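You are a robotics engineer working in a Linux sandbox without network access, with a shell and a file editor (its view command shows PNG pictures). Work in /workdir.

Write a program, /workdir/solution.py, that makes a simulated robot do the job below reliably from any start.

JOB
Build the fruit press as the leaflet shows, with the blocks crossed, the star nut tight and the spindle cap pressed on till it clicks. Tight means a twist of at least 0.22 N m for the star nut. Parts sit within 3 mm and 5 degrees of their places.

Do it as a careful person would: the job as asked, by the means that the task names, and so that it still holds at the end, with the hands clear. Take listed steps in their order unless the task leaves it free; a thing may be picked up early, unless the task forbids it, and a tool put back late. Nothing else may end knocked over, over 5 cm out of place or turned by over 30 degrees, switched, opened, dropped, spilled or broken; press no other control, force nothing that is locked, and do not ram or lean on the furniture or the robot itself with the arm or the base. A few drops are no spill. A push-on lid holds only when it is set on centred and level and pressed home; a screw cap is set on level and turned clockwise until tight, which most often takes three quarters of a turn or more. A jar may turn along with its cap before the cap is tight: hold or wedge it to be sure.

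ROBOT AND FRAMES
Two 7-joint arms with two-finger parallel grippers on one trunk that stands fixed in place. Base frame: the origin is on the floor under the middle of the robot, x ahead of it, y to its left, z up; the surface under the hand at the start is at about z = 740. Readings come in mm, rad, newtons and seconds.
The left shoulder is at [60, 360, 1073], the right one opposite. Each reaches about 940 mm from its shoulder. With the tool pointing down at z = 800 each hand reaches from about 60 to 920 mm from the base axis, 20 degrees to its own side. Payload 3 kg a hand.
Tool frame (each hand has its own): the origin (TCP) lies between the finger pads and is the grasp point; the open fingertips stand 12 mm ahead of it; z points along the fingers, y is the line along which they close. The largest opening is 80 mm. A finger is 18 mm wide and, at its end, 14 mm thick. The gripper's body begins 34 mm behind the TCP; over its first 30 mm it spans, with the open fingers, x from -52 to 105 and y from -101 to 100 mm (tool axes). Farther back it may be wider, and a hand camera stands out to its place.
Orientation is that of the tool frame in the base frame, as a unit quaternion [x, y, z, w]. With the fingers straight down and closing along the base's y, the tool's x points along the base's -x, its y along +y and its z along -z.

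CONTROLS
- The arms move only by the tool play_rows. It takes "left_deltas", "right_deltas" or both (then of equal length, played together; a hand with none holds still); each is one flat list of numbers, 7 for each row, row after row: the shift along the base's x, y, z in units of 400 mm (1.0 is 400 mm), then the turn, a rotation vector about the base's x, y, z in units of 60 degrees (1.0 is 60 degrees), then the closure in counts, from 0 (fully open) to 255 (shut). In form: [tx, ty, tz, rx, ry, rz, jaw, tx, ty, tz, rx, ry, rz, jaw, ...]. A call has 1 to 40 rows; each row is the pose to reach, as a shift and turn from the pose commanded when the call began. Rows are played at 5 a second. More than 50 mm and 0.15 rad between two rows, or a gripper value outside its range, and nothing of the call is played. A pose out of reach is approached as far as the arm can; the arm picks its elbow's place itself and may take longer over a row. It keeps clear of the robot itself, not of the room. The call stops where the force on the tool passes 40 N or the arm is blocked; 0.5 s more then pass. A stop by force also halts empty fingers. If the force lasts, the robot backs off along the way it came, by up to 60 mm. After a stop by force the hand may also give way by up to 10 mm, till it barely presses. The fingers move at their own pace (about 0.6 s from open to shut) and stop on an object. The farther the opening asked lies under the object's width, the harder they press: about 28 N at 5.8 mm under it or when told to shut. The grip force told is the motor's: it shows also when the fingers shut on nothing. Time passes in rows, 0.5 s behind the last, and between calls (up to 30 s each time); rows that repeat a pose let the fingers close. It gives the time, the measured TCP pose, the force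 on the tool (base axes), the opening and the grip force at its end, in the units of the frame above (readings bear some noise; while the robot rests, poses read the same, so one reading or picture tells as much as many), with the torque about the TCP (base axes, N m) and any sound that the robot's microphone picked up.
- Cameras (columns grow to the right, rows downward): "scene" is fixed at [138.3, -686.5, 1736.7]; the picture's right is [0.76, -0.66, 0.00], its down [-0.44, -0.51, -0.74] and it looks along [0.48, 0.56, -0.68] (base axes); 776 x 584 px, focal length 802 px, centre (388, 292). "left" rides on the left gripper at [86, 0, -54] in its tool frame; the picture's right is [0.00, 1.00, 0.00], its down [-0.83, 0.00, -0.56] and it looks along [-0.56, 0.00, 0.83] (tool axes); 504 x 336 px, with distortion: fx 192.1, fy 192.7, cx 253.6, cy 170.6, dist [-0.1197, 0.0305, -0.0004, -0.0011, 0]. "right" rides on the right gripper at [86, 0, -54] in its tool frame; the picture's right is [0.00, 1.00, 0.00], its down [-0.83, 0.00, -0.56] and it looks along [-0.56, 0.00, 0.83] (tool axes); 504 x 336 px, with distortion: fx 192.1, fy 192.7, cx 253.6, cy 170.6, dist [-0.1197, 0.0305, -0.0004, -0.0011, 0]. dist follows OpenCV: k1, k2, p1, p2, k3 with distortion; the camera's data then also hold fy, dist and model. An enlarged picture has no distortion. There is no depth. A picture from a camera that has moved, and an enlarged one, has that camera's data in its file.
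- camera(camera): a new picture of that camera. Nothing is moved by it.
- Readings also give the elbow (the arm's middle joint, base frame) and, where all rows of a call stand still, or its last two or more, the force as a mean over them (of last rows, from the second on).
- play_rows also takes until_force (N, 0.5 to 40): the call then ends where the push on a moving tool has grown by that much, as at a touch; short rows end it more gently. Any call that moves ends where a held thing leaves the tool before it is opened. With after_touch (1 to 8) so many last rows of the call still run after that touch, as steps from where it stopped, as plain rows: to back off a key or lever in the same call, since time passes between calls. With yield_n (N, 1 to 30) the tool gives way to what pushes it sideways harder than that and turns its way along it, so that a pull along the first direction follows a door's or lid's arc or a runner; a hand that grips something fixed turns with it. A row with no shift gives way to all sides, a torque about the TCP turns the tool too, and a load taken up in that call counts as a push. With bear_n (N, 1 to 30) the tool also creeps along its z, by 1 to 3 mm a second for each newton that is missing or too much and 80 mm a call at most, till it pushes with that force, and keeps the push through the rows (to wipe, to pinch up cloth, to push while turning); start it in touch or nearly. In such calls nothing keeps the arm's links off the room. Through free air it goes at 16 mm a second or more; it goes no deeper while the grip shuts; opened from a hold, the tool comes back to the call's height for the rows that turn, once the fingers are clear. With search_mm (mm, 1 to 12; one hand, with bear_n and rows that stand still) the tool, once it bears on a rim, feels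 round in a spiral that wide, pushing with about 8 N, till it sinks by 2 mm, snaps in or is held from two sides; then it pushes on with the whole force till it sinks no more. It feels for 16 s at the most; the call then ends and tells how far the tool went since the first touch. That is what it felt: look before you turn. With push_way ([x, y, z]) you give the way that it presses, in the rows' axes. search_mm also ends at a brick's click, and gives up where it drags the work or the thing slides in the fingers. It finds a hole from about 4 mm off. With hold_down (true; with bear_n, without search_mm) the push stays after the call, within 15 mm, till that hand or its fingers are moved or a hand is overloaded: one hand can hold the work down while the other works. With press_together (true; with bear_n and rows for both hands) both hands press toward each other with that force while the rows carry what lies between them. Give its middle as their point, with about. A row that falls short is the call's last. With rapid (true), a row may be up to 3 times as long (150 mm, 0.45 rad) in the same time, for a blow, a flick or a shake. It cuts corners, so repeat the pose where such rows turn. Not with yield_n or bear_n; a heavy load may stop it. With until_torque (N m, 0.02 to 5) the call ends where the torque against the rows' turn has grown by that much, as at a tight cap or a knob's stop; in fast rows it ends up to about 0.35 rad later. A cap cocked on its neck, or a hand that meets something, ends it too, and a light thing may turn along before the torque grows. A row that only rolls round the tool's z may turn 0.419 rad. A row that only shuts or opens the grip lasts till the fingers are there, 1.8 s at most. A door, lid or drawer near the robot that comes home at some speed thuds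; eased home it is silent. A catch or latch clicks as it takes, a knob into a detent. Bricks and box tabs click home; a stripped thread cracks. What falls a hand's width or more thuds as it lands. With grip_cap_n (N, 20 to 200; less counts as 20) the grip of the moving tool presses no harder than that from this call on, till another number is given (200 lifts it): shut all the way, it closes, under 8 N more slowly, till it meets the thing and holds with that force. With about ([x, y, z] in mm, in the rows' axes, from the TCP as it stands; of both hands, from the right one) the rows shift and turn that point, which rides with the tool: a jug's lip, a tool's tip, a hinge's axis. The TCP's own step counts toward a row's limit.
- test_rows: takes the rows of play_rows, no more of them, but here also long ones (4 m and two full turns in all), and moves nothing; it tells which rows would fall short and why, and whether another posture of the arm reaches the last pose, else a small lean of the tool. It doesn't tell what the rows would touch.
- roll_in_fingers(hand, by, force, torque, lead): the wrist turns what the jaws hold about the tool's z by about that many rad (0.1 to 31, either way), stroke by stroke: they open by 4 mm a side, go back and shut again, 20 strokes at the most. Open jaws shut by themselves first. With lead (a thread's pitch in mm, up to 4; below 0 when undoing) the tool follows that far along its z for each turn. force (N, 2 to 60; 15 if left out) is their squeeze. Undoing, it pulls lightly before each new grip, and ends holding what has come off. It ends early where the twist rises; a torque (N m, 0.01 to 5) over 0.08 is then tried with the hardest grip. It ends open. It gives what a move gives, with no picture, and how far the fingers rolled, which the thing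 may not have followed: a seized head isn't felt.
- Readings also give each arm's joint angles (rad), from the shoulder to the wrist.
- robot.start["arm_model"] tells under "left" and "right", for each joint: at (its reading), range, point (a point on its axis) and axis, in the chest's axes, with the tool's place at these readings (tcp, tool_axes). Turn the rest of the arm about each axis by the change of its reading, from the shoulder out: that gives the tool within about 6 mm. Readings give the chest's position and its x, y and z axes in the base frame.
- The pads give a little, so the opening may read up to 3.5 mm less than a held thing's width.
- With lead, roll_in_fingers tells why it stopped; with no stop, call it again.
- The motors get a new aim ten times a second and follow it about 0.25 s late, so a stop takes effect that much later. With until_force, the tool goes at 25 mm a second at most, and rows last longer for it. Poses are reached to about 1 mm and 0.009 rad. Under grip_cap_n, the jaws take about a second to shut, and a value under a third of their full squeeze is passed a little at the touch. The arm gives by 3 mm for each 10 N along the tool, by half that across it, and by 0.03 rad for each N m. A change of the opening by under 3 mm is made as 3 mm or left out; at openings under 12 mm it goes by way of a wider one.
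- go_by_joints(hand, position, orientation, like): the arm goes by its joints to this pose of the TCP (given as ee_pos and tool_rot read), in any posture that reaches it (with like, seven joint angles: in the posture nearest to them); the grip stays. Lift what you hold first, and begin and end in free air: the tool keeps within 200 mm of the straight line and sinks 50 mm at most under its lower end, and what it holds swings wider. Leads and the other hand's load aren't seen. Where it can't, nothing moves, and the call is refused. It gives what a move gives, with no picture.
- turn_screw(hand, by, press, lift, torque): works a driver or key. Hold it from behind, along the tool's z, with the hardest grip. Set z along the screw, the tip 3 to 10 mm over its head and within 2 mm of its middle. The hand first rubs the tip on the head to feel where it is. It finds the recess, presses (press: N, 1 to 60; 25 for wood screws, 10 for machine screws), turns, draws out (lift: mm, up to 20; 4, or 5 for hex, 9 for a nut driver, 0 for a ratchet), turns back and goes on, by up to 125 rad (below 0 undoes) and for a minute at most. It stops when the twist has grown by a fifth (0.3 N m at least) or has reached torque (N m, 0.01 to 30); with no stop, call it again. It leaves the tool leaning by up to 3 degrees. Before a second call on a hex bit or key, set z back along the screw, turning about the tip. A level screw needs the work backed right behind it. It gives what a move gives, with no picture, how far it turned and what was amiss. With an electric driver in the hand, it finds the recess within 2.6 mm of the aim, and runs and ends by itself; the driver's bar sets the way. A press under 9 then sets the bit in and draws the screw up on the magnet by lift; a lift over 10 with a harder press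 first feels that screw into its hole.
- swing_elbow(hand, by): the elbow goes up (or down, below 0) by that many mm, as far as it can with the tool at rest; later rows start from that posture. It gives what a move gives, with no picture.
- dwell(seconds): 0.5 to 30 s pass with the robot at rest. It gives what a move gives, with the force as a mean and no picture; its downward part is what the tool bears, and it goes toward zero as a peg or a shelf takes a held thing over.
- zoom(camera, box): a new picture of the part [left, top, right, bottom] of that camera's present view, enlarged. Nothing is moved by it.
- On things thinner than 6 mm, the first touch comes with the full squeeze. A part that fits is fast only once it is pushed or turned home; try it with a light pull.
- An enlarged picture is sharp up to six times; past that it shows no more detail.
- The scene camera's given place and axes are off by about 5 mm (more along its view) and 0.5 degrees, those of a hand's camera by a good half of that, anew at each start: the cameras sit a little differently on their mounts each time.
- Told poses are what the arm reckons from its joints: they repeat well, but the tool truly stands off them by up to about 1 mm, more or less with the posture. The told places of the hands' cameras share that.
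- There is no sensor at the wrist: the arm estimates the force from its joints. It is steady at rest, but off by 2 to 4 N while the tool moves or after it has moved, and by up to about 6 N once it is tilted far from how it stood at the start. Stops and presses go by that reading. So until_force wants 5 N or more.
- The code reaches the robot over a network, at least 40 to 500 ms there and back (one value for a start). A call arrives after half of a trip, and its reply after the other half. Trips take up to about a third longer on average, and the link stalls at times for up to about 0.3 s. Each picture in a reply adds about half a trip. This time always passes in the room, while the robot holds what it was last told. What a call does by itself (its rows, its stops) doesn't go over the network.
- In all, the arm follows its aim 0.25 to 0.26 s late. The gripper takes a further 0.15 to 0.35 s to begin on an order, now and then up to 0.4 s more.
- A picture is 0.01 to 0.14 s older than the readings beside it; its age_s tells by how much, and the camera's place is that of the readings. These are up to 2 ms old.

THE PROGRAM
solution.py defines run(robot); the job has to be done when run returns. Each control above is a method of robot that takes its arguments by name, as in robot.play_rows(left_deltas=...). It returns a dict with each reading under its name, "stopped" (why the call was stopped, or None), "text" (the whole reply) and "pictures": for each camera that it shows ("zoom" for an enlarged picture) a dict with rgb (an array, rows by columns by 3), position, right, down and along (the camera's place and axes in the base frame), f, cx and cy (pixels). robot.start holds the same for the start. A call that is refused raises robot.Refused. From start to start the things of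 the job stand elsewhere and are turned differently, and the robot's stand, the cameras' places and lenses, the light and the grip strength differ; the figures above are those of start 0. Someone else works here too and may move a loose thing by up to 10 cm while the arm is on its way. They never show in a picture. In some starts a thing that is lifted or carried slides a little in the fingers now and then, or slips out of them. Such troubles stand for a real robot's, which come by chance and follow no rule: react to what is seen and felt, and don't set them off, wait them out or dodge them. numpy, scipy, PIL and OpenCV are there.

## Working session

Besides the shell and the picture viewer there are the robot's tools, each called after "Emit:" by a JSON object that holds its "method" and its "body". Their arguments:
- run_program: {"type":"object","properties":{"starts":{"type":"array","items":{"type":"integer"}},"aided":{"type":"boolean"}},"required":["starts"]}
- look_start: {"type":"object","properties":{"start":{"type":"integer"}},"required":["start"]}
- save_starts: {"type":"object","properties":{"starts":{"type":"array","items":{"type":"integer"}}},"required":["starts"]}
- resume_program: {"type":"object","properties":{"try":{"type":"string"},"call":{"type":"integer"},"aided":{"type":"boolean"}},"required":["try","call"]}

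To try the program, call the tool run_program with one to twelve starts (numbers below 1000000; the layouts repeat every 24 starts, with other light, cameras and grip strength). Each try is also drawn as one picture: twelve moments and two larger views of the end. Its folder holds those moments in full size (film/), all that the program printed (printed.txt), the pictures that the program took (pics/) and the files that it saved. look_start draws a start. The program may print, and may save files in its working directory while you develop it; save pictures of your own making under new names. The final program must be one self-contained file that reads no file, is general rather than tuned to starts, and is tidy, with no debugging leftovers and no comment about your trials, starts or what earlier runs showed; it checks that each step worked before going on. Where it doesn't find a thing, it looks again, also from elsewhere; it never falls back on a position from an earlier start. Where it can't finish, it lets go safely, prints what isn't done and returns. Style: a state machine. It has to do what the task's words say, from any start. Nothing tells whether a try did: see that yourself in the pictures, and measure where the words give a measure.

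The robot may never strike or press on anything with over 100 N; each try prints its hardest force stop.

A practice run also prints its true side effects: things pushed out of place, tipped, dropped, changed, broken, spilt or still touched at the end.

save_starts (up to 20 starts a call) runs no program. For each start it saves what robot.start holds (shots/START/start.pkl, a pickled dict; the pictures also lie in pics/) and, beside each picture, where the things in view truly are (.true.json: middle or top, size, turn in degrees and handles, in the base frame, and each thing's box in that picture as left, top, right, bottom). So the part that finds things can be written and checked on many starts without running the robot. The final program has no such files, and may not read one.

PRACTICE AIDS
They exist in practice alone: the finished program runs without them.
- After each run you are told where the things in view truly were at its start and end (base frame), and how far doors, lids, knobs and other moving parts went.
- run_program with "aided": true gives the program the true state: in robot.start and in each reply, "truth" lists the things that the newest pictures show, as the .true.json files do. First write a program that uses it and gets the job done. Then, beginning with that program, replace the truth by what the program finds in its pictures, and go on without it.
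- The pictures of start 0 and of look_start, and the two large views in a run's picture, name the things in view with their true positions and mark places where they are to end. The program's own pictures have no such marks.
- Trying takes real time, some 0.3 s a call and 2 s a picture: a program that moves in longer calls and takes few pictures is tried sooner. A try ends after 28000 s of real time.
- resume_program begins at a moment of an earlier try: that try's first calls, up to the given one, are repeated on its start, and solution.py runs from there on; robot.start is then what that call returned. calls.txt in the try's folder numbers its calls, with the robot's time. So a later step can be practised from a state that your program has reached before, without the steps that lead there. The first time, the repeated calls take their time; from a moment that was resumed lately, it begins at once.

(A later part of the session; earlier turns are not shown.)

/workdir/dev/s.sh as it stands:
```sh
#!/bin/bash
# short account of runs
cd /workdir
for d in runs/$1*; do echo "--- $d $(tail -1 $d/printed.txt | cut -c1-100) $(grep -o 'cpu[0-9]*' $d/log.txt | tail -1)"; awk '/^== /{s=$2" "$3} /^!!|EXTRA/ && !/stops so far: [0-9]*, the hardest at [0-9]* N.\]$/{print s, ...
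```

Emit:
{"method": "run_program", "body": {"starts": [96,97,98,99,100,101,102,103,104,105,108,116]}}

```text
start 96: the program ran to its end; ended at 1554 s after 774 calls; force stops 0; side effects: none; picture: runs/041_start96/film.png
truly, at the start (base frame, mm): fruit press frame middle [744.0, 91.0, 833.0], turned -83.0 degrees; press stave middle [820.0, 490.0, 790.0], turned 0.0 degrees; press stave middle [820.0, 440.0, 790.0], turned 0.0 degrees; press stave middle [820.0, 390.0, 790.0], turned 0.0 degrees; press stave middle [820.0, 340.0, 790.0], turned 0.0 degrees; press stave middle [820.0, 290.0, 790.0], turned 0.0 degrees; press stave middle [745.0, 490.0, 790.0], turned 0.0 degrees; press stave middle [745.0, 440.0, 790.0], turned 0.0 degrees; press stave middle [745.0, 390.0, 790.0], turned 0.0 degrees; press stave middle [745.0, 340.0, 790.0], turned 0.0 degrees; press stave middle [745.0, 290.0, 790.0], turned 0.0 degrees; drain plate middle [800.0, -113.0, 753.0], turned -90.0 degrees; half plate middle [829.0, -240.0, 767.0], turned -90.0 degrees; press block middle [700.0, -113.0, 753.0], turned -90.0 degrees; half plate middle [749.0, -240.0, 767.0], turned -90.0 degrees; press block middle [635.0, -113.0, 753.0], turned -90.0 degrees
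truly, at the end (base frame, mm): fruit press frame middle [627.0, 82.0, 833.0], turned -82.0 degrees; press stave middle [659.0, 133.0, 840.0], turned -28.0 degrees; press stave middle [583.0, 58.0, 840.0], turned 116.0 degrees; press stave middle [641.0, 27.0, 840.0], turned 8.0 degrees; press stave middle [578.0, 92.0, 840.0], turned 80.0 degrees; press stave middle [594.0, 123.0, 840.0], turned 44.0 degrees; press stave middle [683.0, 107.0, 840.0], turned 116.0 degrees; press stave middle [606.0, 33.0, 840.0], turned -28.0 degrees; press stave middle [625.0, 138.0, 840.0], turned 8.0 degrees; press stave middle [688.0, 73.0, 840.0], turned 80.0 degrees; press stave middle [672.0, 42.0, 840.0], turned 44.0 degrees; drain plate middle [634.0, 83.0, 809.0], turned -92.0 degrees; half plate middle [658.0, 86.0, 827.0], turned -81.0 degrees; press block middle [634.0, 83.0, 859.0], turned 8.0 degrees; half plate middle [609.0, 80.0, 827.0], turned 98.0 degrees; press block middle [634.0, 82.0, 877.0], turned 98.0 degrees
The fruit press is built.
built 18 calls 774 t 1554.3

start 97: the program ran to its end; ended at 1682 s after 788 calls; force stops 0; side effects: none; picture: runs/041_start97/film.png
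truly, at the start (base frame, mm): fruit press frame middle [735.0, 118.0, 833.0], turned -66.0 degrees; press stave middle [808.0, 486.0, 790.0], turned -3.0 degrees; press stave middle [805.0, 436.0, 790.0], turned -3.0 degrees; press stave middle [802.0, 386.0, 790.0], turned -3.0 degrees; press stave middle [799.0, 336.0, 790.0], turned -3.0 degrees; press stave middle [797.0, 286.0, 790.0], turned -3.0 degrees; press stave middle [733.0, 490.0, 790.0], turned -3.0 degrees; press stave middle [730.0, 440.0, 790.0], turned -3.0 degrees; press stave middle [727.0, 390.0, 790.0], turned -3.0 degrees; press stave middle [725.0, 340.0, 790.0], turned -3.0 degrees; press stave middle [722.0, 290.0, 790.0], turned -3.0 degrees; drain plate middle [804.0, -110.0, 753.0], turned -88.0 degrees; half plate middle [839.0, -236.0, 767.0], turned -88.0 degrees; press block middle [704.0, -114.0, 753.0], turned -88.0 degrees; half plate middle [759.0, -239.0, 767.0], turned -88.0 degrees; press block middle [640.0, -117.0, 753.0], turned -88.0 degrees
truly, at the end (base frame, mm): fruit press frame middle [627.0, 112.0, 833.0], turned -66.0 degrees; press stave middle [645.0, 169.0, 840.0], turned -13.0 degrees; press stave middle [621.0, 60.0, 840.0], turned -12.0 degrees; press stave middle [688.0, 120.0, 840.0], turned 96.0 degrees; press stave middle [655.0, 64.0, 840.0], turned 24.0 degrees; press stave middle [584.0, 143.0, 840.0], turned 59.0 degrees; press stave middle [675.0, 152.0, 840.0], turned 131.0 degrees; press stave middle [591.0, 77.0, 840.0], turned 132.0 degrees; press stave middle [577.0, 109.0, 840.0], turned 96.0 degrees; press stave middle [610.0, 166.0, 840.0], turned 24.0 degrees; press stave middle [681.0, 86.0, 840.0], turned 60.0 degrees; drain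 plate middle [633.0, 115.0, 809.0], turned -84.0 degrees; half plate middle [655.0, 124.0, 827.0], turned -67.0 degrees; press block middle [632.0, 115.0, 859.0], turned 24.0 degrees; half plate middle [611.0, 105.0, 827.0], turned 114.0 degrees; press block middle [632.0, 114.0, 877.0], turned 113.0 degrees
pick: the half plate doesn't show where it was
examine: the half plate is not there
pick: the star nut doesn't show where it was
The fruit press is built.
built 18 calls 788 t 1682.1

start 98: the program ran to its end; ended at 1580 s after 819 calls; force stops 0; side effects: none; picture: runs/041_start98/film.png
truly, at the start (base frame, mm): fruit press frame middle [740.0, -16.0, 833.0], turned -102.0 degrees; press stave middle [793.0, 348.0, 790.0], turned 3.0 degrees; press stave middle [795.0, 298.0, 790.0], turned 3.0 degrees; press stave middle [798.0, 248.0, 790.0], turned 3.0 degrees; press stave middle [800.0, 198.0, 790.0], turned 3.0 degrees; press stave middle [803.0, 148.0, 790.0], turned 3.0 degrees; press stave middle [718.0, 344.0, 790.0], turned 3.0 degrees; press stave middle [720.0, 294.0, 790.0], turned 3.0 degrees; press stave middle [723.0, 244.0, 790.0], turned 3.0 degrees; press stave middle [726.0, 195.0, 790.0], turned 3.0 degrees; press stave middle [728.0, 145.0, 790.0], turned 3.0 degrees; drain plate middle [794.0, -249.0, 753.0], turned -85.0 degrees; half plate middle [835.0, -373.0, 767.0], turned -85.0 degrees; press block middle [695.0, -258.0, 753.0], turned -85.0 degrees; half plate middle [755.0, -380.0, 767.0], turned -85.0 degrees; press block middle [630.0, -264.0, 753.0], turned -85.0 degrees
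truly, at the end (base frame, mm): fruit press frame middle [621.0, -44.0, 833.0], turned -104.0 degrees; press stave middle [683.0, -42.0, 840.0], turned -86.0 degrees; press stave middle [675.0, -75.0, 840.0], turned -122.0 degrees; press stave middle [640.0, 9.0, 840.0], turned -14.0 degrees; press stave middle [606.0, 6.0, 840.0], turned 22.0 degrees; press stave middle [580.0, -16.0, 840.0], turned 58.0 degrees; press stave middle [572.0, -49.0, 840.0], turned 94.0 degrees; press stave middle [584.0, -81.0, 840.0], turned -50.0 degrees; press stave middle [614.0, -100.0, 840.0], turned -14.0 degrees; press stave middle [648.0, -98.0, 840.0], turned 22.0 degrees; press stave middle [670.0, -10.0, 840.0], turned -50.0 degrees; drain plate middle [628.0, -46.0, 809.0], turned -101.0 degrees; half plate middle [651.0, -51.0, 827.0], turned -104.0 degrees; press block middle [627.0, -45.0, 877.0], turned -104.0 degrees; half plate middle [603.0, -38.0, 827.0], turned 75.0 degrees; press block middle [627.0, -45.0, 859.0], turned -14.0 degrees
insert: the frame doesn't show where it was
insert: the right arm stopped on its way: stopped in row 5 (right hand): the held thing left the tool; the commanded pose is now the measured one
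insert: the stave doesn't go in
The fruit press is built.
built 18 calls 819 t 1580.4

start 99: the program ran to its end; ended at 2026 s after 879 calls; force stops 0; side effects: none; picture: runs/041_start99/film.png
truly, at the start (base frame, mm): fruit press frame middle [726.0, -52.0, 833.0], turned -92.0 degrees; press stave middle [820.0, 340.0, 790.0], turned 0.0 degrees; press stave middle [820.0, 290.0, 790.0], turned 0.0 degrees; press stave middle [820.0, 240.0, 790.0], turned 0.0 degrees; press stave middle [820.0, 190.0, 790.0], turned 0.0 degrees; press stave middle [820.0, 140.0, 790.0], turned 0.0 degrees; press stave middle [745.0, 340.0, 790.0], turned 0.0 degrees; press stave middle [745.0, 290.0, 790.0], turned 0.0 degrees; press stave middle [745.0, 240.0, 790.0], turned 0.0 degrees; press stave middle [745.0, 190.0, 790.0], turned 0.0 degrees; press stave middle [745.0, 140.0, 790.0], turned 0.0 degrees; drain plate middle [809.0, -257.0, 753.0], turned -94.0 degrees; half plate middle [830.0, -386.0, 767.0], turned -94.0 degrees; press block middle [709.0, -251.0, 753.0], turned -94.0 degrees; half plate middle [751.0, -381.0, 767.0], turned -94.0 degrees; press block middle [645.0, -247.0, 753.0], turned -94.0 degrees
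truly, at the end (base frame, mm): fruit press frame middle [629.0, -34.0, 833.0], turned -92.0 degrees; press stave middle [688.0, -18.0, 840.0], turned -74.0 degrees; press stave middle [687.0, -53.0, 840.0], turned -110.0 degrees; press stave middle [601.0, -79.0, 840.0], turned -37.0 degrees; press stave middle [633.0, -90.0, 840.0], turned -2.0 degrees; press stave middle [603.0, 11.0, 840.0], turned 34.0 degrees; press stave middle [581.0, -50.0, 840.0], turned 107.0 degrees; press stave middle [669.0, 10.0, 840.0], turned -38.0 degrees; press stave middle [636.0, 21.0, 840.0], turned -1.0 degrees; press stave middle [582.0, -16.0, 840.0], turned 70.0 degrees; press stave middle [667.0, -81.0, 840.0], turned 34.0 degrees; drain plate middle [635.0, -35.0, 809.0], turned -104.0 degrees; half plate middle [660.0, -36.0, 827.0], turned -92.0 degrees; press block middle [635.0, -34.0, 877.0], turned 88.0 degrees; half plate middle [611.0, -34.0, 827.0], turned 88.0 degrees; press block middle [634.0, -34.0, 859.0], turned -2.0 degrees
pick: the washer doesn't show where it was
examine: the washer is not there
pick: the spindle cap lies otherwise than it seemed
The fruit press is built.
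built 18 calls 878 t 2025.3

start 100: the program ran to its end; ended at 1529 s after 802 calls; force stops 0; side effects: none; picture: runs/041_start100/film.png
truly, at the start (base frame, mm): fruit press frame middle [726.0, 108.0, 833.0], turned -92.0 degrees; press stave middle [820.0, 490.0, 790.0], turned 0.0 degrees; press stave middle [820.0, 440.0, 790.0], turned 0.0 degrees; press stave middle [820.0, 390.0, 790.0], turned 0.0 degrees; press stave middle [820.0, 340.0, 790.0], turned 0.0 degrees; press stave middle [820.0, 290.0, 790.0], turned 0.0 degrees; press stave middle [745.0, 490.0, 790.0], turned 0.0 degrees; press stave middle [745.0, 440.0, 790.0], turned 0.0 degrees; press stave middle [745.0, 390.0, 790.0], turned 0.0 degrees; press stave middle [745.0, 340.0, 790.0], turned 0.0 degrees; press stave middle [745.0, 290.0, 790.0], turned 0.0 degrees; drain plate middle [791.0, -105.0, 753.0], turned -84.0 degrees; half plate middle [834.0, -228.0, 767.0], turned -84.0 degrees; press block middle [692.0, -116.0, 753.0], turned -84.0 degrees; half plate middle [755.0, -237.0, 767.0], turned -84.0 degrees; press block middle [627.0, -123.0, 753.0], turned -84.0 degrees
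truly, at the end (base frame, mm): fruit press frame middle [628.0, 72.0, 833.0], turned -91.0 degrees; press stave middle [668.0, 116.0, 840.0], turned -37.0 degrees; press stave middle [635.0, 127.0, 840.0], turned -1.0 degrees; press stave middle [633.0, 15.0, 840.0], turned -2.0 degrees; press stave middle [582.0, 90.0, 840.0], turned 70.0 degrees; press stave middle [602.0, 118.0, 840.0], turned 34.0 degrees; press stave middle [687.0, 88.0, 840.0], turned 106.0 degrees; press stave middle [601.0, 27.0, 840.0], turned -37.0 degrees; press stave middle [580.0, 55.0, 840.0], turned 107.0 degrees; press stave middle [687.0, 53.0, 840.0], turned 70.0 degrees; press stave middle [666.0, 26.0, 840.0], turned 35.0 degrees; drain plate middle [635.0, 71.0, 809.0], turned -104.0 degrees; half plate middle [660.0, 72.0, 827.0], turned -91.0 degrees; press block middle [633.0, 72.0, 859.0], turned -2.0 degrees; half plate middle [609.0, 73.0, 827.0], turned 89.0 degrees; press block middle [633.0, 72.0, 877.0], turned -91.0 degrees
insert: the left arm stopped on its way: stopped in row 3 (left hand): the held thing left the tool; the commanded pose is now the measured one
insert: the left arm stopped on its way: stopped in row 4 (left hand): the held thing left the tool; the commanded pose is now the measured one
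The fruit press is built.
built 18 calls 802 t 1529.3

start 101: the program ran to its end; ended at 1417 s after 771 calls; force stops 0; side effects: none; picture: runs/041_start101/film.png
truly, at the start (base frame, mm): fruit press frame middle [745.0, -32.0, 833.0], turned -94.0 degrees; press stave middle [820.0, 340.0, 790.0], turned 0.0 degrees; press stave middle [820.0, 290.0, 790.0], turned 0.0 degrees; press stave middle [820.0, 240.0, 790.0], turned 0.0 degrees; press stave middle [820.0, 190.0, 790.0], turned 0.0 degrees; press stave middle [820.0, 140.0, 790.0], turned 0.0 degrees; press stave middle [745.0, 340.0, 790.0], turned 0.0 degrees; press stave middle [745.0, 290.0, 790.0], turned 0.0 degrees; press stave middle [745.0, 240.0, 790.0], turned 0.0 degrees; press stave middle [745.0, 190.0, 790.0], turned 0.0 degrees; press stave middle [745.0, 140.0, 790.0], turned 0.0 degrees; drain plate middle [805.0, -261.0, 753.0], turned -88.0 degrees; half plate middle [840.0, -387.0, 767.0], turned -88.0 degrees; press block middle [705.0, -265.0, 753.0], turned -88.0 degrees; half plate middle [760.0, -390.0, 767.0], turned -88.0 degrees; press block middle [640.0, -268.0, 753.0], turned -88.0 degrees
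truly, at the end (base frame, mm): fruit press frame middle [629.0, -43.0, 833.0], turned -95.0 degrees; press stave middle [689.0, -29.0, 840.0], turned -77.0 degrees; press stave middle [686.0, -64.0, 840.0], turned -112.0 degrees; press stave middle [639.0, 13.0, 840.0], turned -4.0 degrees; press stave middle [583.0, -22.0, 840.0], turned 66.0 degrees; press stave middle [599.0, -86.0, 840.0], turned -41.0 degrees; press stave middle [580.0, -57.0, 840.0], turned 104.0 degrees; press stave middle [671.0, -1.0, 840.0], turned -41.0 degrees; press stave middle [630.0, -99.0, 840.0], turned -5.0 degrees; press stave middle [605.0, 4.0, 840.0], turned 31.0 degrees; press stave middle [664.0, -91.0, 840.0], turned 32.0 degrees; drain plate middle [635.0, -44.0, 809.0], turned -102.0 degrees; half plate middle [660.0, -44.0, 827.0], turned -95.0 degrees; press block middle [635.0, -43.0, 877.0], turned -95.0 degrees; half plate middle [611.0, -40.0, 827.0], turned 86.0 degrees; press block middle [636.0, -43.0, 859.0], turned -5.0 degrees
The fruit press is built.
built 18 calls 771 t 1416.5

start 102: the program ran to its end; ended at 1403 s after 767 calls; force stops 0; side effects: none; picture: runs/041_start102/film.png
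truly, at the start (base frame, mm): fruit press frame middle [749.0, 178.0, 833.0], turned -74.0 degrees; press stave middle [820.0, 540.0, 790.0], turned 0.0 degrees; press stave middle [820.0, 490.0, 790.0], turned 0.0 degrees; press stave middle [820.0, 440.0, 790.0], turned 0.0 degrees; press stave middle [820.0, 390.0, 790.0], turned 0.0 degrees; press stave middle [820.0, 340.0, 790.0], turned 0.0 degrees; press stave middle [745.0, 540.0, 790.0], turned 0.0 degrees; press stave middle [745.0, 490.0, 790.0], turned 0.0 degrees; press stave middle [745.0, 440.0, 790.0], turned 0.0 degrees; press stave middle [745.0, 390.0, 790.0], turned 0.0 degrees; press stave middle [745.0, 340.0, 790.0], turned 0.0 degrees; drain plate middle [815.0, -36.0, 753.0], turned -92.0 degrees; half plate middle [840.0, -164.0, 767.0], turned -92.0 degrees; press block middle [715.0, -33.0, 753.0], turned -92.0 degrees; half plate middle [760.0, -162.0, 767.0], turned -92.0 degrees; press block middle [650.0, -32.0, 753.0], turned -92.0 degrees
truly, at the end (base frame, mm): fruit press frame middle [640.0, 161.0, 833.0], turned -74.0 degrees; press stave middle [665.0, 215.0, 840.0], turned -20.0 degrees; press stave middle [599.0, 130.0, 840.0], turned 124.0 degrees; press stave middle [660.0, 108.0, 840.0], turned 16.0 degrees; press stave middle [701.0, 160.0, 840.0], turned 88.0 degrees; press stave middle [601.0, 196.0, 840.0], turned 51.0 degrees; press stave middle [692.0, 193.0, 840.0], turned 124.0 degrees; press stave middle [626.0, 109.0, 840.0], turned -21.0 degrees; press stave middle [630.0, 216.0, 840.0], turned 16.0 degrees; press stave middle [589.0, 164.0, 840.0], turned 88.0 degrees; press stave middle [690.0, 128.0, 840.0], turned 52.0 degrees; drain plate middle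 [645.0, 162.0, 809.0], turned -106.0 degrees; half plate middle [669.0, 168.0, 827.0], turned -74.0 degrees; press block middle [645.0, 162.0, 877.0], turned -74.0 degrees; half plate middle [622.0, 156.0, 827.0], turned 106.0 degrees; press block middle [645.0, 163.0, 859.0], turned -164.0 degrees
The fruit press is built.
built 18 calls 767 t 1403.4

start 103: the program ran to its end; ended at 1418 s after 732 calls; force stops 0; side effects: none; picture: runs/041_start103/film.png
truly, at the start (base frame, mm): fruit press frame middle [735.0, 60.0, 833.0], turned -90.0 degrees; press stave middle [820.0, 440.0, 790.0], turned 0.0 degrees; press stave middle [820.0, 390.0, 790.0], turned 0.0 degrees; press stave middle [820.0, 340.0, 790.0], turned 0.0 degrees; press stave middle [820.0, 290.0, 790.0], turned 0.0 degrees; press stave middle [820.0, 240.0, 790.0], turned 0.0 degrees; press stave middle [745.0, 440.0, 790.0], turned 0.0 degrees; press stave middle [745.0, 390.0, 790.0], turned 0.0 degrees; press stave middle [745.0, 340.0, 790.0], turned 0.0 degrees; press stave middle [745.0, 290.0, 790.0], turned 0.0 degrees; press stave middle [745.0, 240.0, 790.0], turned 0.0 degrees; drain plate middle [801.0, -148.0, 753.0], turned -90.0 degrees; half plate middle [830.0, -275.0, 767.0], turned -90.0 degrees; press block middle [701.0, -148.0, 753.0], turned -90.0 degrees; half plate middle [750.0, -275.0, 767.0], turned -90.0 degrees; press block middle [636.0, -148.0, 753.0], turned -90.0 degrees
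truly, at the end (base frame, mm): fruit press frame middle [620.0, 45.0, 833.0], turned -90.0 degrees; press stave middle [660.0, 90.0, 840.0], turned -36.0 degrees; press stave middle [626.0, 101.0, 840.0], turned 0.0 degrees; press stave middle [573.0, 28.0, 840.0], turned 108.0 degrees; press stave middle [574.0, 62.0, 840.0], turned 72.0 degrees; press stave middle [593.0, 90.0, 840.0], turned 36.0 degrees; press stave middle [680.0, 61.0, 840.0], turned 107.0 degrees; press stave middle [593.0, -1.0, 840.0], turned -36.0 degrees; press stave middle [626.0, -11.0, 840.0], turned 0.0 degrees; press stave middle [680.0, 28.0, 840.0], turned 72.0 degrees; press stave middle [659.0, -1.0, 840.0], turned 36.0 degrees; drain plate middle [626.0, 45.0, 809.0], turned -100.0 degrees; half plate middle [651.0, 46.0, 827.0], turned -90.0 degrees; press block middle [627.0, 45.0, 877.0], turned 89.0 degrees; half plate middle [604.0, 46.0, 827.0], turned 90.0 degrees; press block middle [626.0, 45.0, 859.0], turned -1.0 degrees
pick: the spindle cap lies otherwise than it seemed
The fruit press is built.
built 18 calls 732 t 1418.1

start 104: the program ran to its end; ended at 1309 s after 704 calls; force stops 0; side effects: none; picture: runs/041_start104/film.png
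truly, at the start (base frame, mm): fruit press frame middle [747.0, 46.0, 833.0], turned -77.0 degrees; press stave middle [819.0, 436.0, 790.0], turned -1.0 degrees; press stave middle [818.0, 386.0, 790.0], turned -1.0 degrees; press stave middle [818.0, 336.0, 790.0], turned -1.0 degrees; press stave middle [818.0, 286.0, 790.0], turned -1.0 degrees; press stave middle [817.0, 236.0, 790.0], turned -1.0 degrees; press stave middle [744.0, 436.0, 790.0], turned -1.0 degrees; press stave middle [743.0, 386.0, 790.0], turned -1.0 degrees; press stave middle [743.0, 336.0, 790.0], turned -1.0 degrees; press stave middle [743.0, 286.0, 790.0], turned -1.0 degrees; press stave middle [742.0, 236.0, 790.0], turned -1.0 degrees; drain plate middle [810.0, -162.0, 753.0], turned -92.0 degrees; half plate middle [834.0, -290.0, 767.0], turned -92.0 degrees; press block middle [710.0, -158.0, 753.0], turned -92.0 degrees; half plate middle [754.0, -287.0, 767.0], turned -92.0 degrees; press block middle [645.0, -156.0, 753.0], turned -92.0 degrees
truly, at the end (base frame, mm): fruit press frame middle [639.0, 54.0, 833.0], turned -78.0 degrees; press stave middle [597.0, 26.0, 840.0], turned 120.0 degrees; press stave middle [668.0, 107.0, 840.0], turned -24.0 degrees; press stave middle [623.0, 4.0, 840.0], turned -24.0 degrees; press stave middle [657.0, 0.0, 840.0], turned 12.0 degrees; press stave middle [603.0, 92.0, 840.0], turned 48.0 degrees; press stave middle [694.0, 83.0, 840.0], turned 120.0 degrees; press stave middle [701.0, 50.0, 840.0], turned 84.0 degrees; press stave middle [633.0, 109.0, 840.0], turned 12.0 degrees; press stave middle [589.0, 60.0, 840.0], turned 84.0 degrees; press stave middle [687.0, 18.0, 840.0], turned 48.0 degrees; drain plate middle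 [646.0, 55.0, 809.0], turned -90.0 degrees; half plate middle [669.0, 61.0, 827.0], turned -77.0 degrees; press block middle [646.0, 55.0, 859.0], turned 13.0 degrees; half plate middle [622.0, 50.0, 827.0], turned 103.0 degrees; press block middle [646.0, 55.0, 877.0], turned 102.0 degrees
The fruit press is built.
built 18 calls 704 t 1308.9

start 105: the program ran to its end; ended at 1604 s after 841 calls; force stops 0; side effects: none; picture: runs/041_start105/film.png
truly, at the start (base frame, mm): fruit press frame middle [727.0, -44.0, 833.0], turned -92.0 degrees; press stave middle [820.0, 340.0, 790.0], turned 0.0 degrees; press stave middle [820.0, 290.0, 790.0], turned 0.0 degrees; press stave middle [820.0, 240.0, 790.0], turned 0.0 degrees; press stave middle [820.0, 190.0, 790.0], turned 0.0 degrees; press stave middle [820.0, 140.0, 790.0], turned 0.0 degrees; press stave middle [745.0, 340.0, 790.0], turned 0.0 degrees; press stave middle [745.0, 290.0, 790.0], turned 0.0 degrees; press stave middle [745.0, 240.0, 790.0], turned 0.0 degrees; press stave middle [745.0, 190.0, 790.0], turned 0.0 degrees; press stave middle [745.0, 140.0, 790.0], turned 0.0 degrees; drain plate middle [800.0, -263.0, 753.0], turned -90.0 degrees; half plate middle [829.0, -390.0, 767.0], turned -90.0 degrees; press block middle [700.0, -263.0, 753.0], turned -90.0 degrees; half plate middle [749.0, -390.0, 767.0], turned -90.0 degrees; press block middle [635.0, -263.0, 753.0], turned -90.0 degrees
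truly, at the end (base frame, mm): fruit press frame middle [628.0, -41.0, 833.0], turned -93.0 degrees; press stave middle [579.0, -56.0, 840.0], turned 105.0 degrees; press stave middle [686.0, -61.0, 840.0], turned -112.0 degrees; press stave middle [598.0, -85.0, 840.0], turned -39.0 degrees; press stave middle [631.0, -97.0, 840.0], turned -3.0 degrees; press stave middle [602.0, 6.0, 840.0], turned 33.0 degrees; press stave middle [688.0, -26.0, 840.0], turned -75.0 degrees; press stave middle [668.0, 3.0, 840.0], turned -39.0 degrees; press stave middle [636.0, 15.0, 840.0], turned -3.0 degrees; press stave middle [581.0, -22.0, 840.0], turned 69.0 degrees; press stave middle [664.0, -88.0, 840.0], turned 33.0 degrees; drain plate middle [633.0, -42.0, 809.0], turned -93.0 degrees; half plate middle [657.0, -41.0, 827.0], turned -93.0 degrees; press block middle [634.0, -41.0, 859.0], turned 177.0 degrees; half plate middle [609.0, -40.0, 827.0], turned 87.0 degrees; press block middle [634.0, -40.0, 877.0], turned -93.0 degrees
pick: the left arm stopped on its way: stopped in row 5 (left hand): the held thing left the tool; the commanded pose is now the measured one
pick: the left arm stopped on its way: stopped in row 5 (left hand): the held thing left the tool; the commanded pose is now the measured one
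The fruit press is built.
built 18 calls 841 t 1603.8

start 108: the program ran to its end; ended at 1622 s after 831 calls; force stops 0; side effects: none; picture: runs/041_start108/film.png
truly, at the start (base frame, mm): fruit press frame middle [732.0, -43.0, 833.0], turned -106.0 degrees; press stave middle [802.0, 335.0, 790.0], turned -1.0 degrees; press stave middle [801.0, 285.0, 790.0], turned -1.0 degrees; press stave middle [800.0, 235.0, 790.0], turned -1.0 degrees; press stave middle [800.0, 185.0, 790.0], turned -1.0 degrees; press stave middle [799.0, 135.0, 790.0], turned -1.0 degrees; press stave middle [727.0, 337.0, 790.0], turned -1.0 degrees; press stave middle [726.0, 287.0, 790.0], turned -1.0 degrees; press stave middle [725.0, 237.0, 790.0], turned -1.0 degrees; press stave middle [725.0, 187.0, 790.0], turned -1.0 degrees; press stave middle [724.0, 137.0, 790.0], turned -1.0 degrees; drain plate middle [792.0, -255.0, 753.0], turned -85.0 degrees; half plate middle [832.0, -379.0, 767.0], turned -85.0 degrees; press block middle [692.0, -264.0, 753.0], turned -85.0 degrees; half plate middle [753.0, -386.0, 767.0], turned -85.0 degrees; press block middle [627.0, -270.0, 753.0], turned -85.0 degrees
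truly, at the end (base frame, mm): fruit press frame middle [624.0, -53.0, 833.0], turned -105.0 degrees; press stave middle [686.0, -52.0, 840.0], turned -87.0 degrees; press stave middle [678.0, -85.0, 840.0], turned -123.0 degrees; press stave middle [645.0, -1.0, 840.0], turned -15.0 degrees; press stave middle [610.0, -2.0, 840.0], turned 21.0 degrees; press stave middle [584.0, -24.0, 840.0], turned 57.0 degrees; press stave middle [574.0, -58.0, 840.0], turned 93.0 degrees; press stave middle [587.0, -90.0, 840.0], turned -51.0 degrees; press stave middle [616.0, -109.0, 840.0], turned -15.0 degrees; press stave middle [650.0, -107.0, 840.0], turned 21.0 degrees; press stave middle [673.0, -19.0, 840.0], turned -51.0 degrees; drain plate middle [630.0, -55.0, 809.0], turned -100.0 degrees; half plate middle [655.0, -61.0, 827.0], turned -105.0 degrees; press block middle [630.0, -54.0, 877.0], turned 74.0 degrees; half plate middle [607.0, -48.0, 827.0], turned 76.0 degrees; press block middle [630.0, -54.0, 859.0], turned -15.0 degrees
pick: the star nut doesn't show where it was
pick: the left arm stopped on its way: stopped in row 5 (left hand): the held thing left the tool; the commanded pose is now the measured one
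pick: the spindle cap doesn't show where it was
The fruit press is built.
built 18 calls 831 t 1621.8

start 116: the program ran to its end; ended at 2489 s after 1090 calls; force stops 0; side effects: none; picture: runs/041_start116/film.png
truly, at the start (base frame, mm): fruit press frame middle [742.0, 54.0, 833.0], turned -92.0 degrees; press stave middle [820.0, 440.0, 790.0], turned 0.0 degrees; press stave middle [820.0, 390.0, 790.0], turned 0.0 degrees; press stave middle [820.0, 340.0, 790.0], turned 0.0 degrees; press stave middle [820.0, 290.0, 790.0], turned 0.0 degrees; press stave middle [820.0, 240.0, 790.0], turned 0.0 degrees; press stave middle [745.0, 440.0, 790.0], turned 0.0 degrees; press stave middle [745.0, 390.0, 790.0], turned 0.0 degrees; press stave middle [745.0, 340.0, 790.0], turned 0.0 degrees; press stave middle [745.0, 290.0, 790.0], turned 0.0 degrees; press stave middle [745.0, 240.0, 790.0], turned 0.0 degrees; drain plate middle [796.0, -140.0, 753.0], turned -86.0 degrees; half plate middle [834.0, -265.0, 767.0], turned -86.0 degrees; press block middle [696.0, -147.0, 753.0], turned -86.0 degrees; half plate middle [754.0, -270.0, 767.0], turned -86.0 degrees; press block middle [632.0, -151.0, 753.0], turned -86.0 degrees
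truly, at the end (base frame, mm): fruit press frame middle [635.0, 24.0, 833.0], turned -94.0 degrees; press stave middle [677.0, 67.0, 840.0], turned -40.0 degrees; press stave middle [605.0, -20.0, 840.0], turned -40.0 degrees; press stave middle [645.0, 79.0, 840.0], turned -5.0 degrees; press stave middle [638.0, -33.0, 840.0], turned -5.0 degrees; press stave middle [611.0, 70.0, 840.0], turned 32.0 degrees; press stave middle [696.0, 38.0, 840.0], turned -76.0 degrees; press stave middle [693.0, 3.0, 840.0], turned 68.0 degrees; press stave middle [587.0, 10.0, 840.0], turned 104.0 degrees; press stave middle [589.0, 45.0, 840.0], turned 68.0 degrees; press stave middle [671.0, -24.0, 840.0], turned 32.0 degrees; drain plate middle [641.0, 23.0, 809.0], turned -120.0 degrees; half plate middle [666.0, 22.0, 827.0], turned -94.0 degrees; press block middle [640.0, 23.0, 859.0], turned 176.0 degrees; half plate middle [617.0, 25.0, 827.0], turned 86.0 degrees; press block middle [641.0, 24.0, 877.0], turned 86.0 degrees
pick: the half plate doesn't show where it was
examine: the half plate is not there
pick: the right arm stopped on its way: stopped in row 4 (right hand): the held thing left the tool; the commanded pose is now the measured one
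pick: the right arm stopped on its way: stopped in row 5 (right hand): the held thing left the tool; the commanded pose is now the measured one
pick: the spindle cap lies otherwise than it seemed
set_down: the left arm stopped on its way: stopped in row 2 (left hand): the held thing left the tool; the commanded pose is now the measured one
no hand can bring a spindle cap to its place
no hand can bring a spindle cap to its place
no hand can bring a spindle cap to its place
no hand can bring a spindle cap to its place
no hand can bring a spindle cap to its place
no hand can bring a spindle cap to its place
no hand can bring a spindle cap to its place
Not done: 1 x spindle cap not in place; the cap has not clicked
built 17 calls 1090 t 2488.3
```

```bash
cd /workdir; cp -r src bak/src_041; ls; dev/s.sh 041 30 | tail -80
```

```text
__pycache__
bak
dev
pics
runs
shots
solution.py
src
start0
PICK #578 !! pick: the left arm stopped on its way: stopped in row 5 (left hand): the held thing left the tool; the commanded pose is now the measured one
PRESS #828     EXTRA ['heard: snap']
LEAVE #835 !! The fruit press is built.
--- runs/041_start108 built 18 calls 831 t 1621.8 cpu304
INSERT #190 !! SLID? 193 stave 7.6 7.6
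GAUGE #193 !! GAUGED (1.0 0.4 -1.2|-0.0 -0.2 -0.1) step 7
INSERT #246 !! SLID? 250 stave 7.2 7.6
GAUGE #250 !! GAUGED (0.0 -0.0 -0.0|-0.0 -0.0 -0.0) step 4
INSERT #413 !! SLID? 418 stave 6.5 6.5
GAUGE #418 !! GAUGED (-6.2 -0.0 9.9|-0.1 -0.4 -0.1) step 11
INSERT #484 !! SLID? 488 block 29.2 29.2
GAUGE #488 !! GAUGED (-0.8 0.6 3.2|0.1 -6.7 0.1) step 13
PICK #566 !! pick: the star nut doesn't show where it was
PICK #605 !! pick: the left arm stopped on its way: stopped in row 5 (left hand): the held thing left the tool; the commanded pose is now the measured one
PICK #783 !! pick: the spindle cap doesn't show where it was
PRESS #817     EXTRA ['heard: snap']
LEAVE #825 !! The fruit press is built.
--- runs/041_start116 built 17 calls 1090 t 2488.3 cpu464
PICK #113 !! pick: the half plate doesn't show where it was
EXAMINE #121 !! examine: the half plate is not there
INSERT #238 !! SLID? 243 half plate 20.6 21.0
GAUGE #243 !! GAUGED (-3.5 -0.6 7.2|0.1 -0.8 0.1) step 1
INSERT #422 !! SLID? 427 stave 7.3 7.3
GAUGE #427 !! GAUGED (0.0 -0.0 0.0|0.0 0.0 0.0) step 12
INSERT #434 !! SLID? 439 stave 7.3 7.3
GAUGE #439 !! GAUGED (0.0 -0.0 0.0|0.0 0.0 0.0) step 12
PICK #543 !! pick: the right arm stopped on its way: stopped in row 4 (right hand): the held thing left the tool; the commanded pose is now the measured one
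INSERT #584 !! SLID? 591 block 29.0 29.4
GAUGE #591 !! GAUGED (-0.4 -0.6 2.4|0.0 -5.6 -0.1) step 13
PICK #619 !! pick: the right arm stopped on its way: stopped in row 5 (right hand): the held thing left the tool; the commanded pose is now the measured one
PICK #852 !! pick: the spindle cap lies otherwise than it seemed
SET_DOWN #868 !! set_down: the left arm stopped on its way: stopped in row 2 (left hand): the held thing left the tool; the commanded pose is now the measured one
CHOOSE #893 !! no hand can bring a spindle cap to its place
CHOOSE #922 !! no hand can bring a spindle cap to its place
CHOOSE #951 !! no hand can bring a spindle cap to its place
CHOOSE #976 !! no hand can bring a spindle cap to its place
CHOOSE #1005 !! no hand can bring a spindle cap to its place
CHOOSE #1034 !! no hand can bring a spindle cap to its place
CHOOSE #1063 !! no hand can bring a spindle cap to its place
LEAVE #1084 !! Not done: 1 x spindle cap not in place; the cap has not clicked
--- runs/041_start96 built 18 calls 774 t 1554.3 cpu191
INSERT #173 !! SLID? 180 half plate 21.3 21.3
GAUGE #180 !! GAUGED (0.0 0.0 0.0|-0.0 -0.0 -0.0) step 1
PRESS #761     EXTRA ['heard: snap']
LEAVE #768 !! The fruit press is built.
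--- runs/041_start97 built 18 calls 788 t 1682.1 cpu267
PICK #106 !! pick: the half plate doesn't show where it was
EXAMINE #112 !! examine: the half plate is not there
PICK #559 !! pick: the star nut doesn't show where it was
PRESS #775     EXTRA ['heard: snap']
LEAVE #782 !! The fruit press is built.
--- runs/041_start98 built 18 calls 819 t 1580.4 cpu225
INSERT #95 !! insert: the frame doesn't show where it was
INSERT #202     EXTRA ['heard: thud']
INSERT #202 !! insert: the right arm stopped on its way: stopped in row 5 (right hand): the held thing left the tool; the commanded pose is now the measured one
INSERT #266 !! SLID? 269 stave 7.4 7.4
GAUGE #269 !! GAUGED (0.0 -0.0 0.0|-0.0 -0.0 0.0) step 7
INSERT #446 !! insert: the stave doesn't go in
GAUGE #474 !! GAUGED (-12.2 -0.1 12.8|-0.5 -2.7 -0.2) step 5
INSERT #596 !! SLID? 599 block 29.4 29.4
GAUGE #599 !! GAUGED (-0.6 -0.1 0.6|0.1 -3.4 -0.3) step 14
PRESS #806     EXTRA ['heard: snap']
LEAVE #813 !! The fruit press is built.
--- runs/041_start99 built 18 calls 878 t 2025.3 cpu302
PICK #68 !! pick: the washer doesn't show where it was
EXAMINE #72 !! examine: the washer is not there
INSERT #187 !! SLID? 194 half plate 21.0 21.0
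GAUGE #194 !! GAUGED (-2.6 0.0 5.7|0.2 -0.0 0.0) step 2
INSERT #294 !! SLID? 297 stave 7.5 7.5
GAUGE #297 !! GAUGED (-1.5 0.0 -1.3|-0.1 -0.0 -0.1) step 9
INSERT #347 !! SLID? 352 stave 7.2 7.5
GAUGE #352 !! GAUGED (-5.6 0.0 7.5|-0.1 -1.9 -0.0) step 3
INSERT #405 !! SLID? 410 stave 7.5 7.5
GAUGE #410 !! GAUGED (-2.3 0.4 3.8|-0.1 -1.7 -0.1) step 12
PICK #787 !! pick: the spindle cap lies otherwise than it seemed
INSERT #839 !! SLID? 844 spindle cap 21.0 21.0
GAUGE #844 !! REFUSED go_by_joints it found no way there; nothing moved {'position': array([ 628.3,  -31.5, 1059.6]), 'orientation': array([ 0.86, -0.09,  0.5 ,  0.05])}
GAUGE #844 !! GAUGED (0.0 -0.0 0.0|-0.0 0.0 -0.0) step 17
PRESS #864     EXTRA ['heard: snap']
LEAVE #872 !! The fruit press is built.
```

```bash
cd /workdir/dev; export OMP_NUM_THREADS=1 OPENBLAS_NUM_THREADS=1; cat q4.py; python q4.py 041; cat p6.py
```

```text
from lib import *
import re
ims=[]
for d in sorted(glob.glob('/workdir/runs/%s_*'%sys.argv[1]),key=lambda d:int(d.split('start')[1])):
    L=open(d+'/log.txt').read()
    if '== INSPECT' not in L: continue
    n=int(re.search(r'== INSPECT #(\d+)',L)[1]);k=min(k for k in (int(os.path.basename(g)[:4]) for g in glob.glob(d+'/ov/*.pkl')) if k>n)
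    im=cv2.resize(np.ascontiguousarray(V(os.path.basename(d),k).picture['rgb'][...,::-1]),(504,336));im=np.ascontiguousarray(im[:,70:434])
    cv2.putText(im,d.split('start')[1],(5,22),0,.8,(0,255,0),2);ims.append(im)
    t=re.findall(r'== TIGHTEN.*?(?=\n== )',L,re.S)[-1];T=re.findall(r'T\[([^]]*)\]',t)
    print(d[-7:],'strokes',L.count('== TIGHTEN'),'twist %.2f'%(float(T[-2].split(',')[2])-float(T[-1].split(',')[2])),'snap' in L,[re.sub(r' \([^)]*\)$','',s)[8:] for s in re.findall(r'   SEAT (?:spindle cap|star nut|washer).*',L) if 'washer' in s][-1:],re.findall(r'SEAT spindle cap \S+ \(([^|]*)',L)[-1])
tile(ims,4)
start96 strokes 10 twist 0.67 True ['washer 0.9583333333333334 (-0.0 0.0 147.2|-0.0 -0.0 -40.0)'] 0.0 -0.0 177.5
start97 strokes 9 twist 0.40 True ['washer 1.0 (0.0 0.0 146.9|-0.0 0.0 -60.0)'] 0.0 -0.0 177.4
start98 strokes 9 twist 0.40 True ['washer 0.9787234042553191 (0.0 -0.0 146.5|0.0 0.0 -30.0)'] 0.0 0.0 177.5
start99 strokes 9 twist 0.61 True ['washer 0.8936170212765957 (-0.0 0.0 147.7|-0.0 -0.0 -40.0)'] -0.0 -0.0 177.0
tart100 strokes 9 twist 0.53 True ['washer 0.9680851063829787 (-0.0 -0.0 145.6|-0.0 -0.0 -30.0)'] 0.0 0.0 177.5
tart101 strokes 9 twist 0.42 True ['washer 0.9052631578947369 (-0.0 -0.0 146.7|0.0 0.0 -30.0)'] -0.0 -0.0 177.0
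tart102 strokes 9 twist 0.52 True ['washer 0.9148936170212766 (0.0 0.0 148.0|-0.0 -0.0 -40.0)'] 0.0 -0.0 177.1
tart103 strokes 9 twist 0.46 True ['washer 0.9791666666666666 (-0.0 0.0 146.0|0.0 0.0 -30.0)'] -0.0 0.0 177.4
tart104 strokes 8 twist 0.49 True ['washer 0.8854166666666666 (-0.0 -0.0 147.3|0.0 -0.0 -40.0)'] 0.0 0.0 177.2
tart105 strokes 9 twist 0.65 True ['washer 0.9148936170212766 (-0.0 0.0 147.5|0.0 -0.0 -40.0)'] 0.0 0.0 177.4
tart108 strokes 9 twist 0.37 True ['washer 0.9894736842105263 (-0.0 0.0 146.9|0.0 -0.0 -20.0)'] -0.0 0.0 177.4
from lib import *
run,call=sys.argv[1],int(sys.argv[2])
b=B(run+'/',call,'choose');bench=b.bench;pl=b.planner
steps=bench.next_steps();kind=steps[0].kind;rel=bench.relief()
print('frame',P(bench.frame.pose),'rack',P(bench.rack.pose),[(t.kind.name,P(t.pose)) for t in bench.loose if t.kind is not STAVE])
gi=lambda g:(kind.grips+kind.shifting_grips).index(g)
print('seatings',[(h.arm.side[0],gi(h.grip),round(float(h.cost),1)) for s in steps for h in pl.seatings(s,bench.frame.pose,rel)])
for th in [t for t in bench.loose if t.kind is kind]:
    print('thing',P(th.pose),'axis',th.pose[:3,2].round(2),'in rack',P(inv(bench.rack.pose)@th.pose),'shunned',len(th.shunned))
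    print('takes',[(h.arm.side[0],gi(h.grip),round(float(h.cost),1)) for h in pl.takes(th,kind.grips+kind.shifting_grips)])
    rel=bench.relief(without=th)
    print('spots',len(list(pl.bare_places(kind,kind.lies[:1],rel,[bench.frame.pose]))))
    for nm,f in (('next',pl.next_job),('drag',lambda:pl.dragging_job(th))):
        t=time.time();j=f();print(nm,j and (j.arm.side,P(j.target),j.step and j.step.number,round(float(j.cost),1),P(j.start@j.grip.tool)),'%.1fs'%(time.time()-t))
    if len(sys.argv)>3:
      for arm in b.arms.values():
        for i,g in enumerate(kind.grips+kind.shifting_grips):
            rows=[]
            for tw in kind.likenesses(th.pose):
                T=tw@g.tool;s=max(arm.strain(T),arm.strain(shift(z=60)@T))
                if s<np.inf: rows.append((round(float(np.degrees(yaw_of(T)))),round(float(arm.posture(T)[0])),round(float(s),1),round(rel.overlap(apply(tw,g.skin),0),1),round(rel.overlap(arm.forearm(T),0))))
            rows.sort(key=lambda r:(max(r[3],r[4])))
            if rows: print(' ',arm.side[0],i,rows[:3])
```

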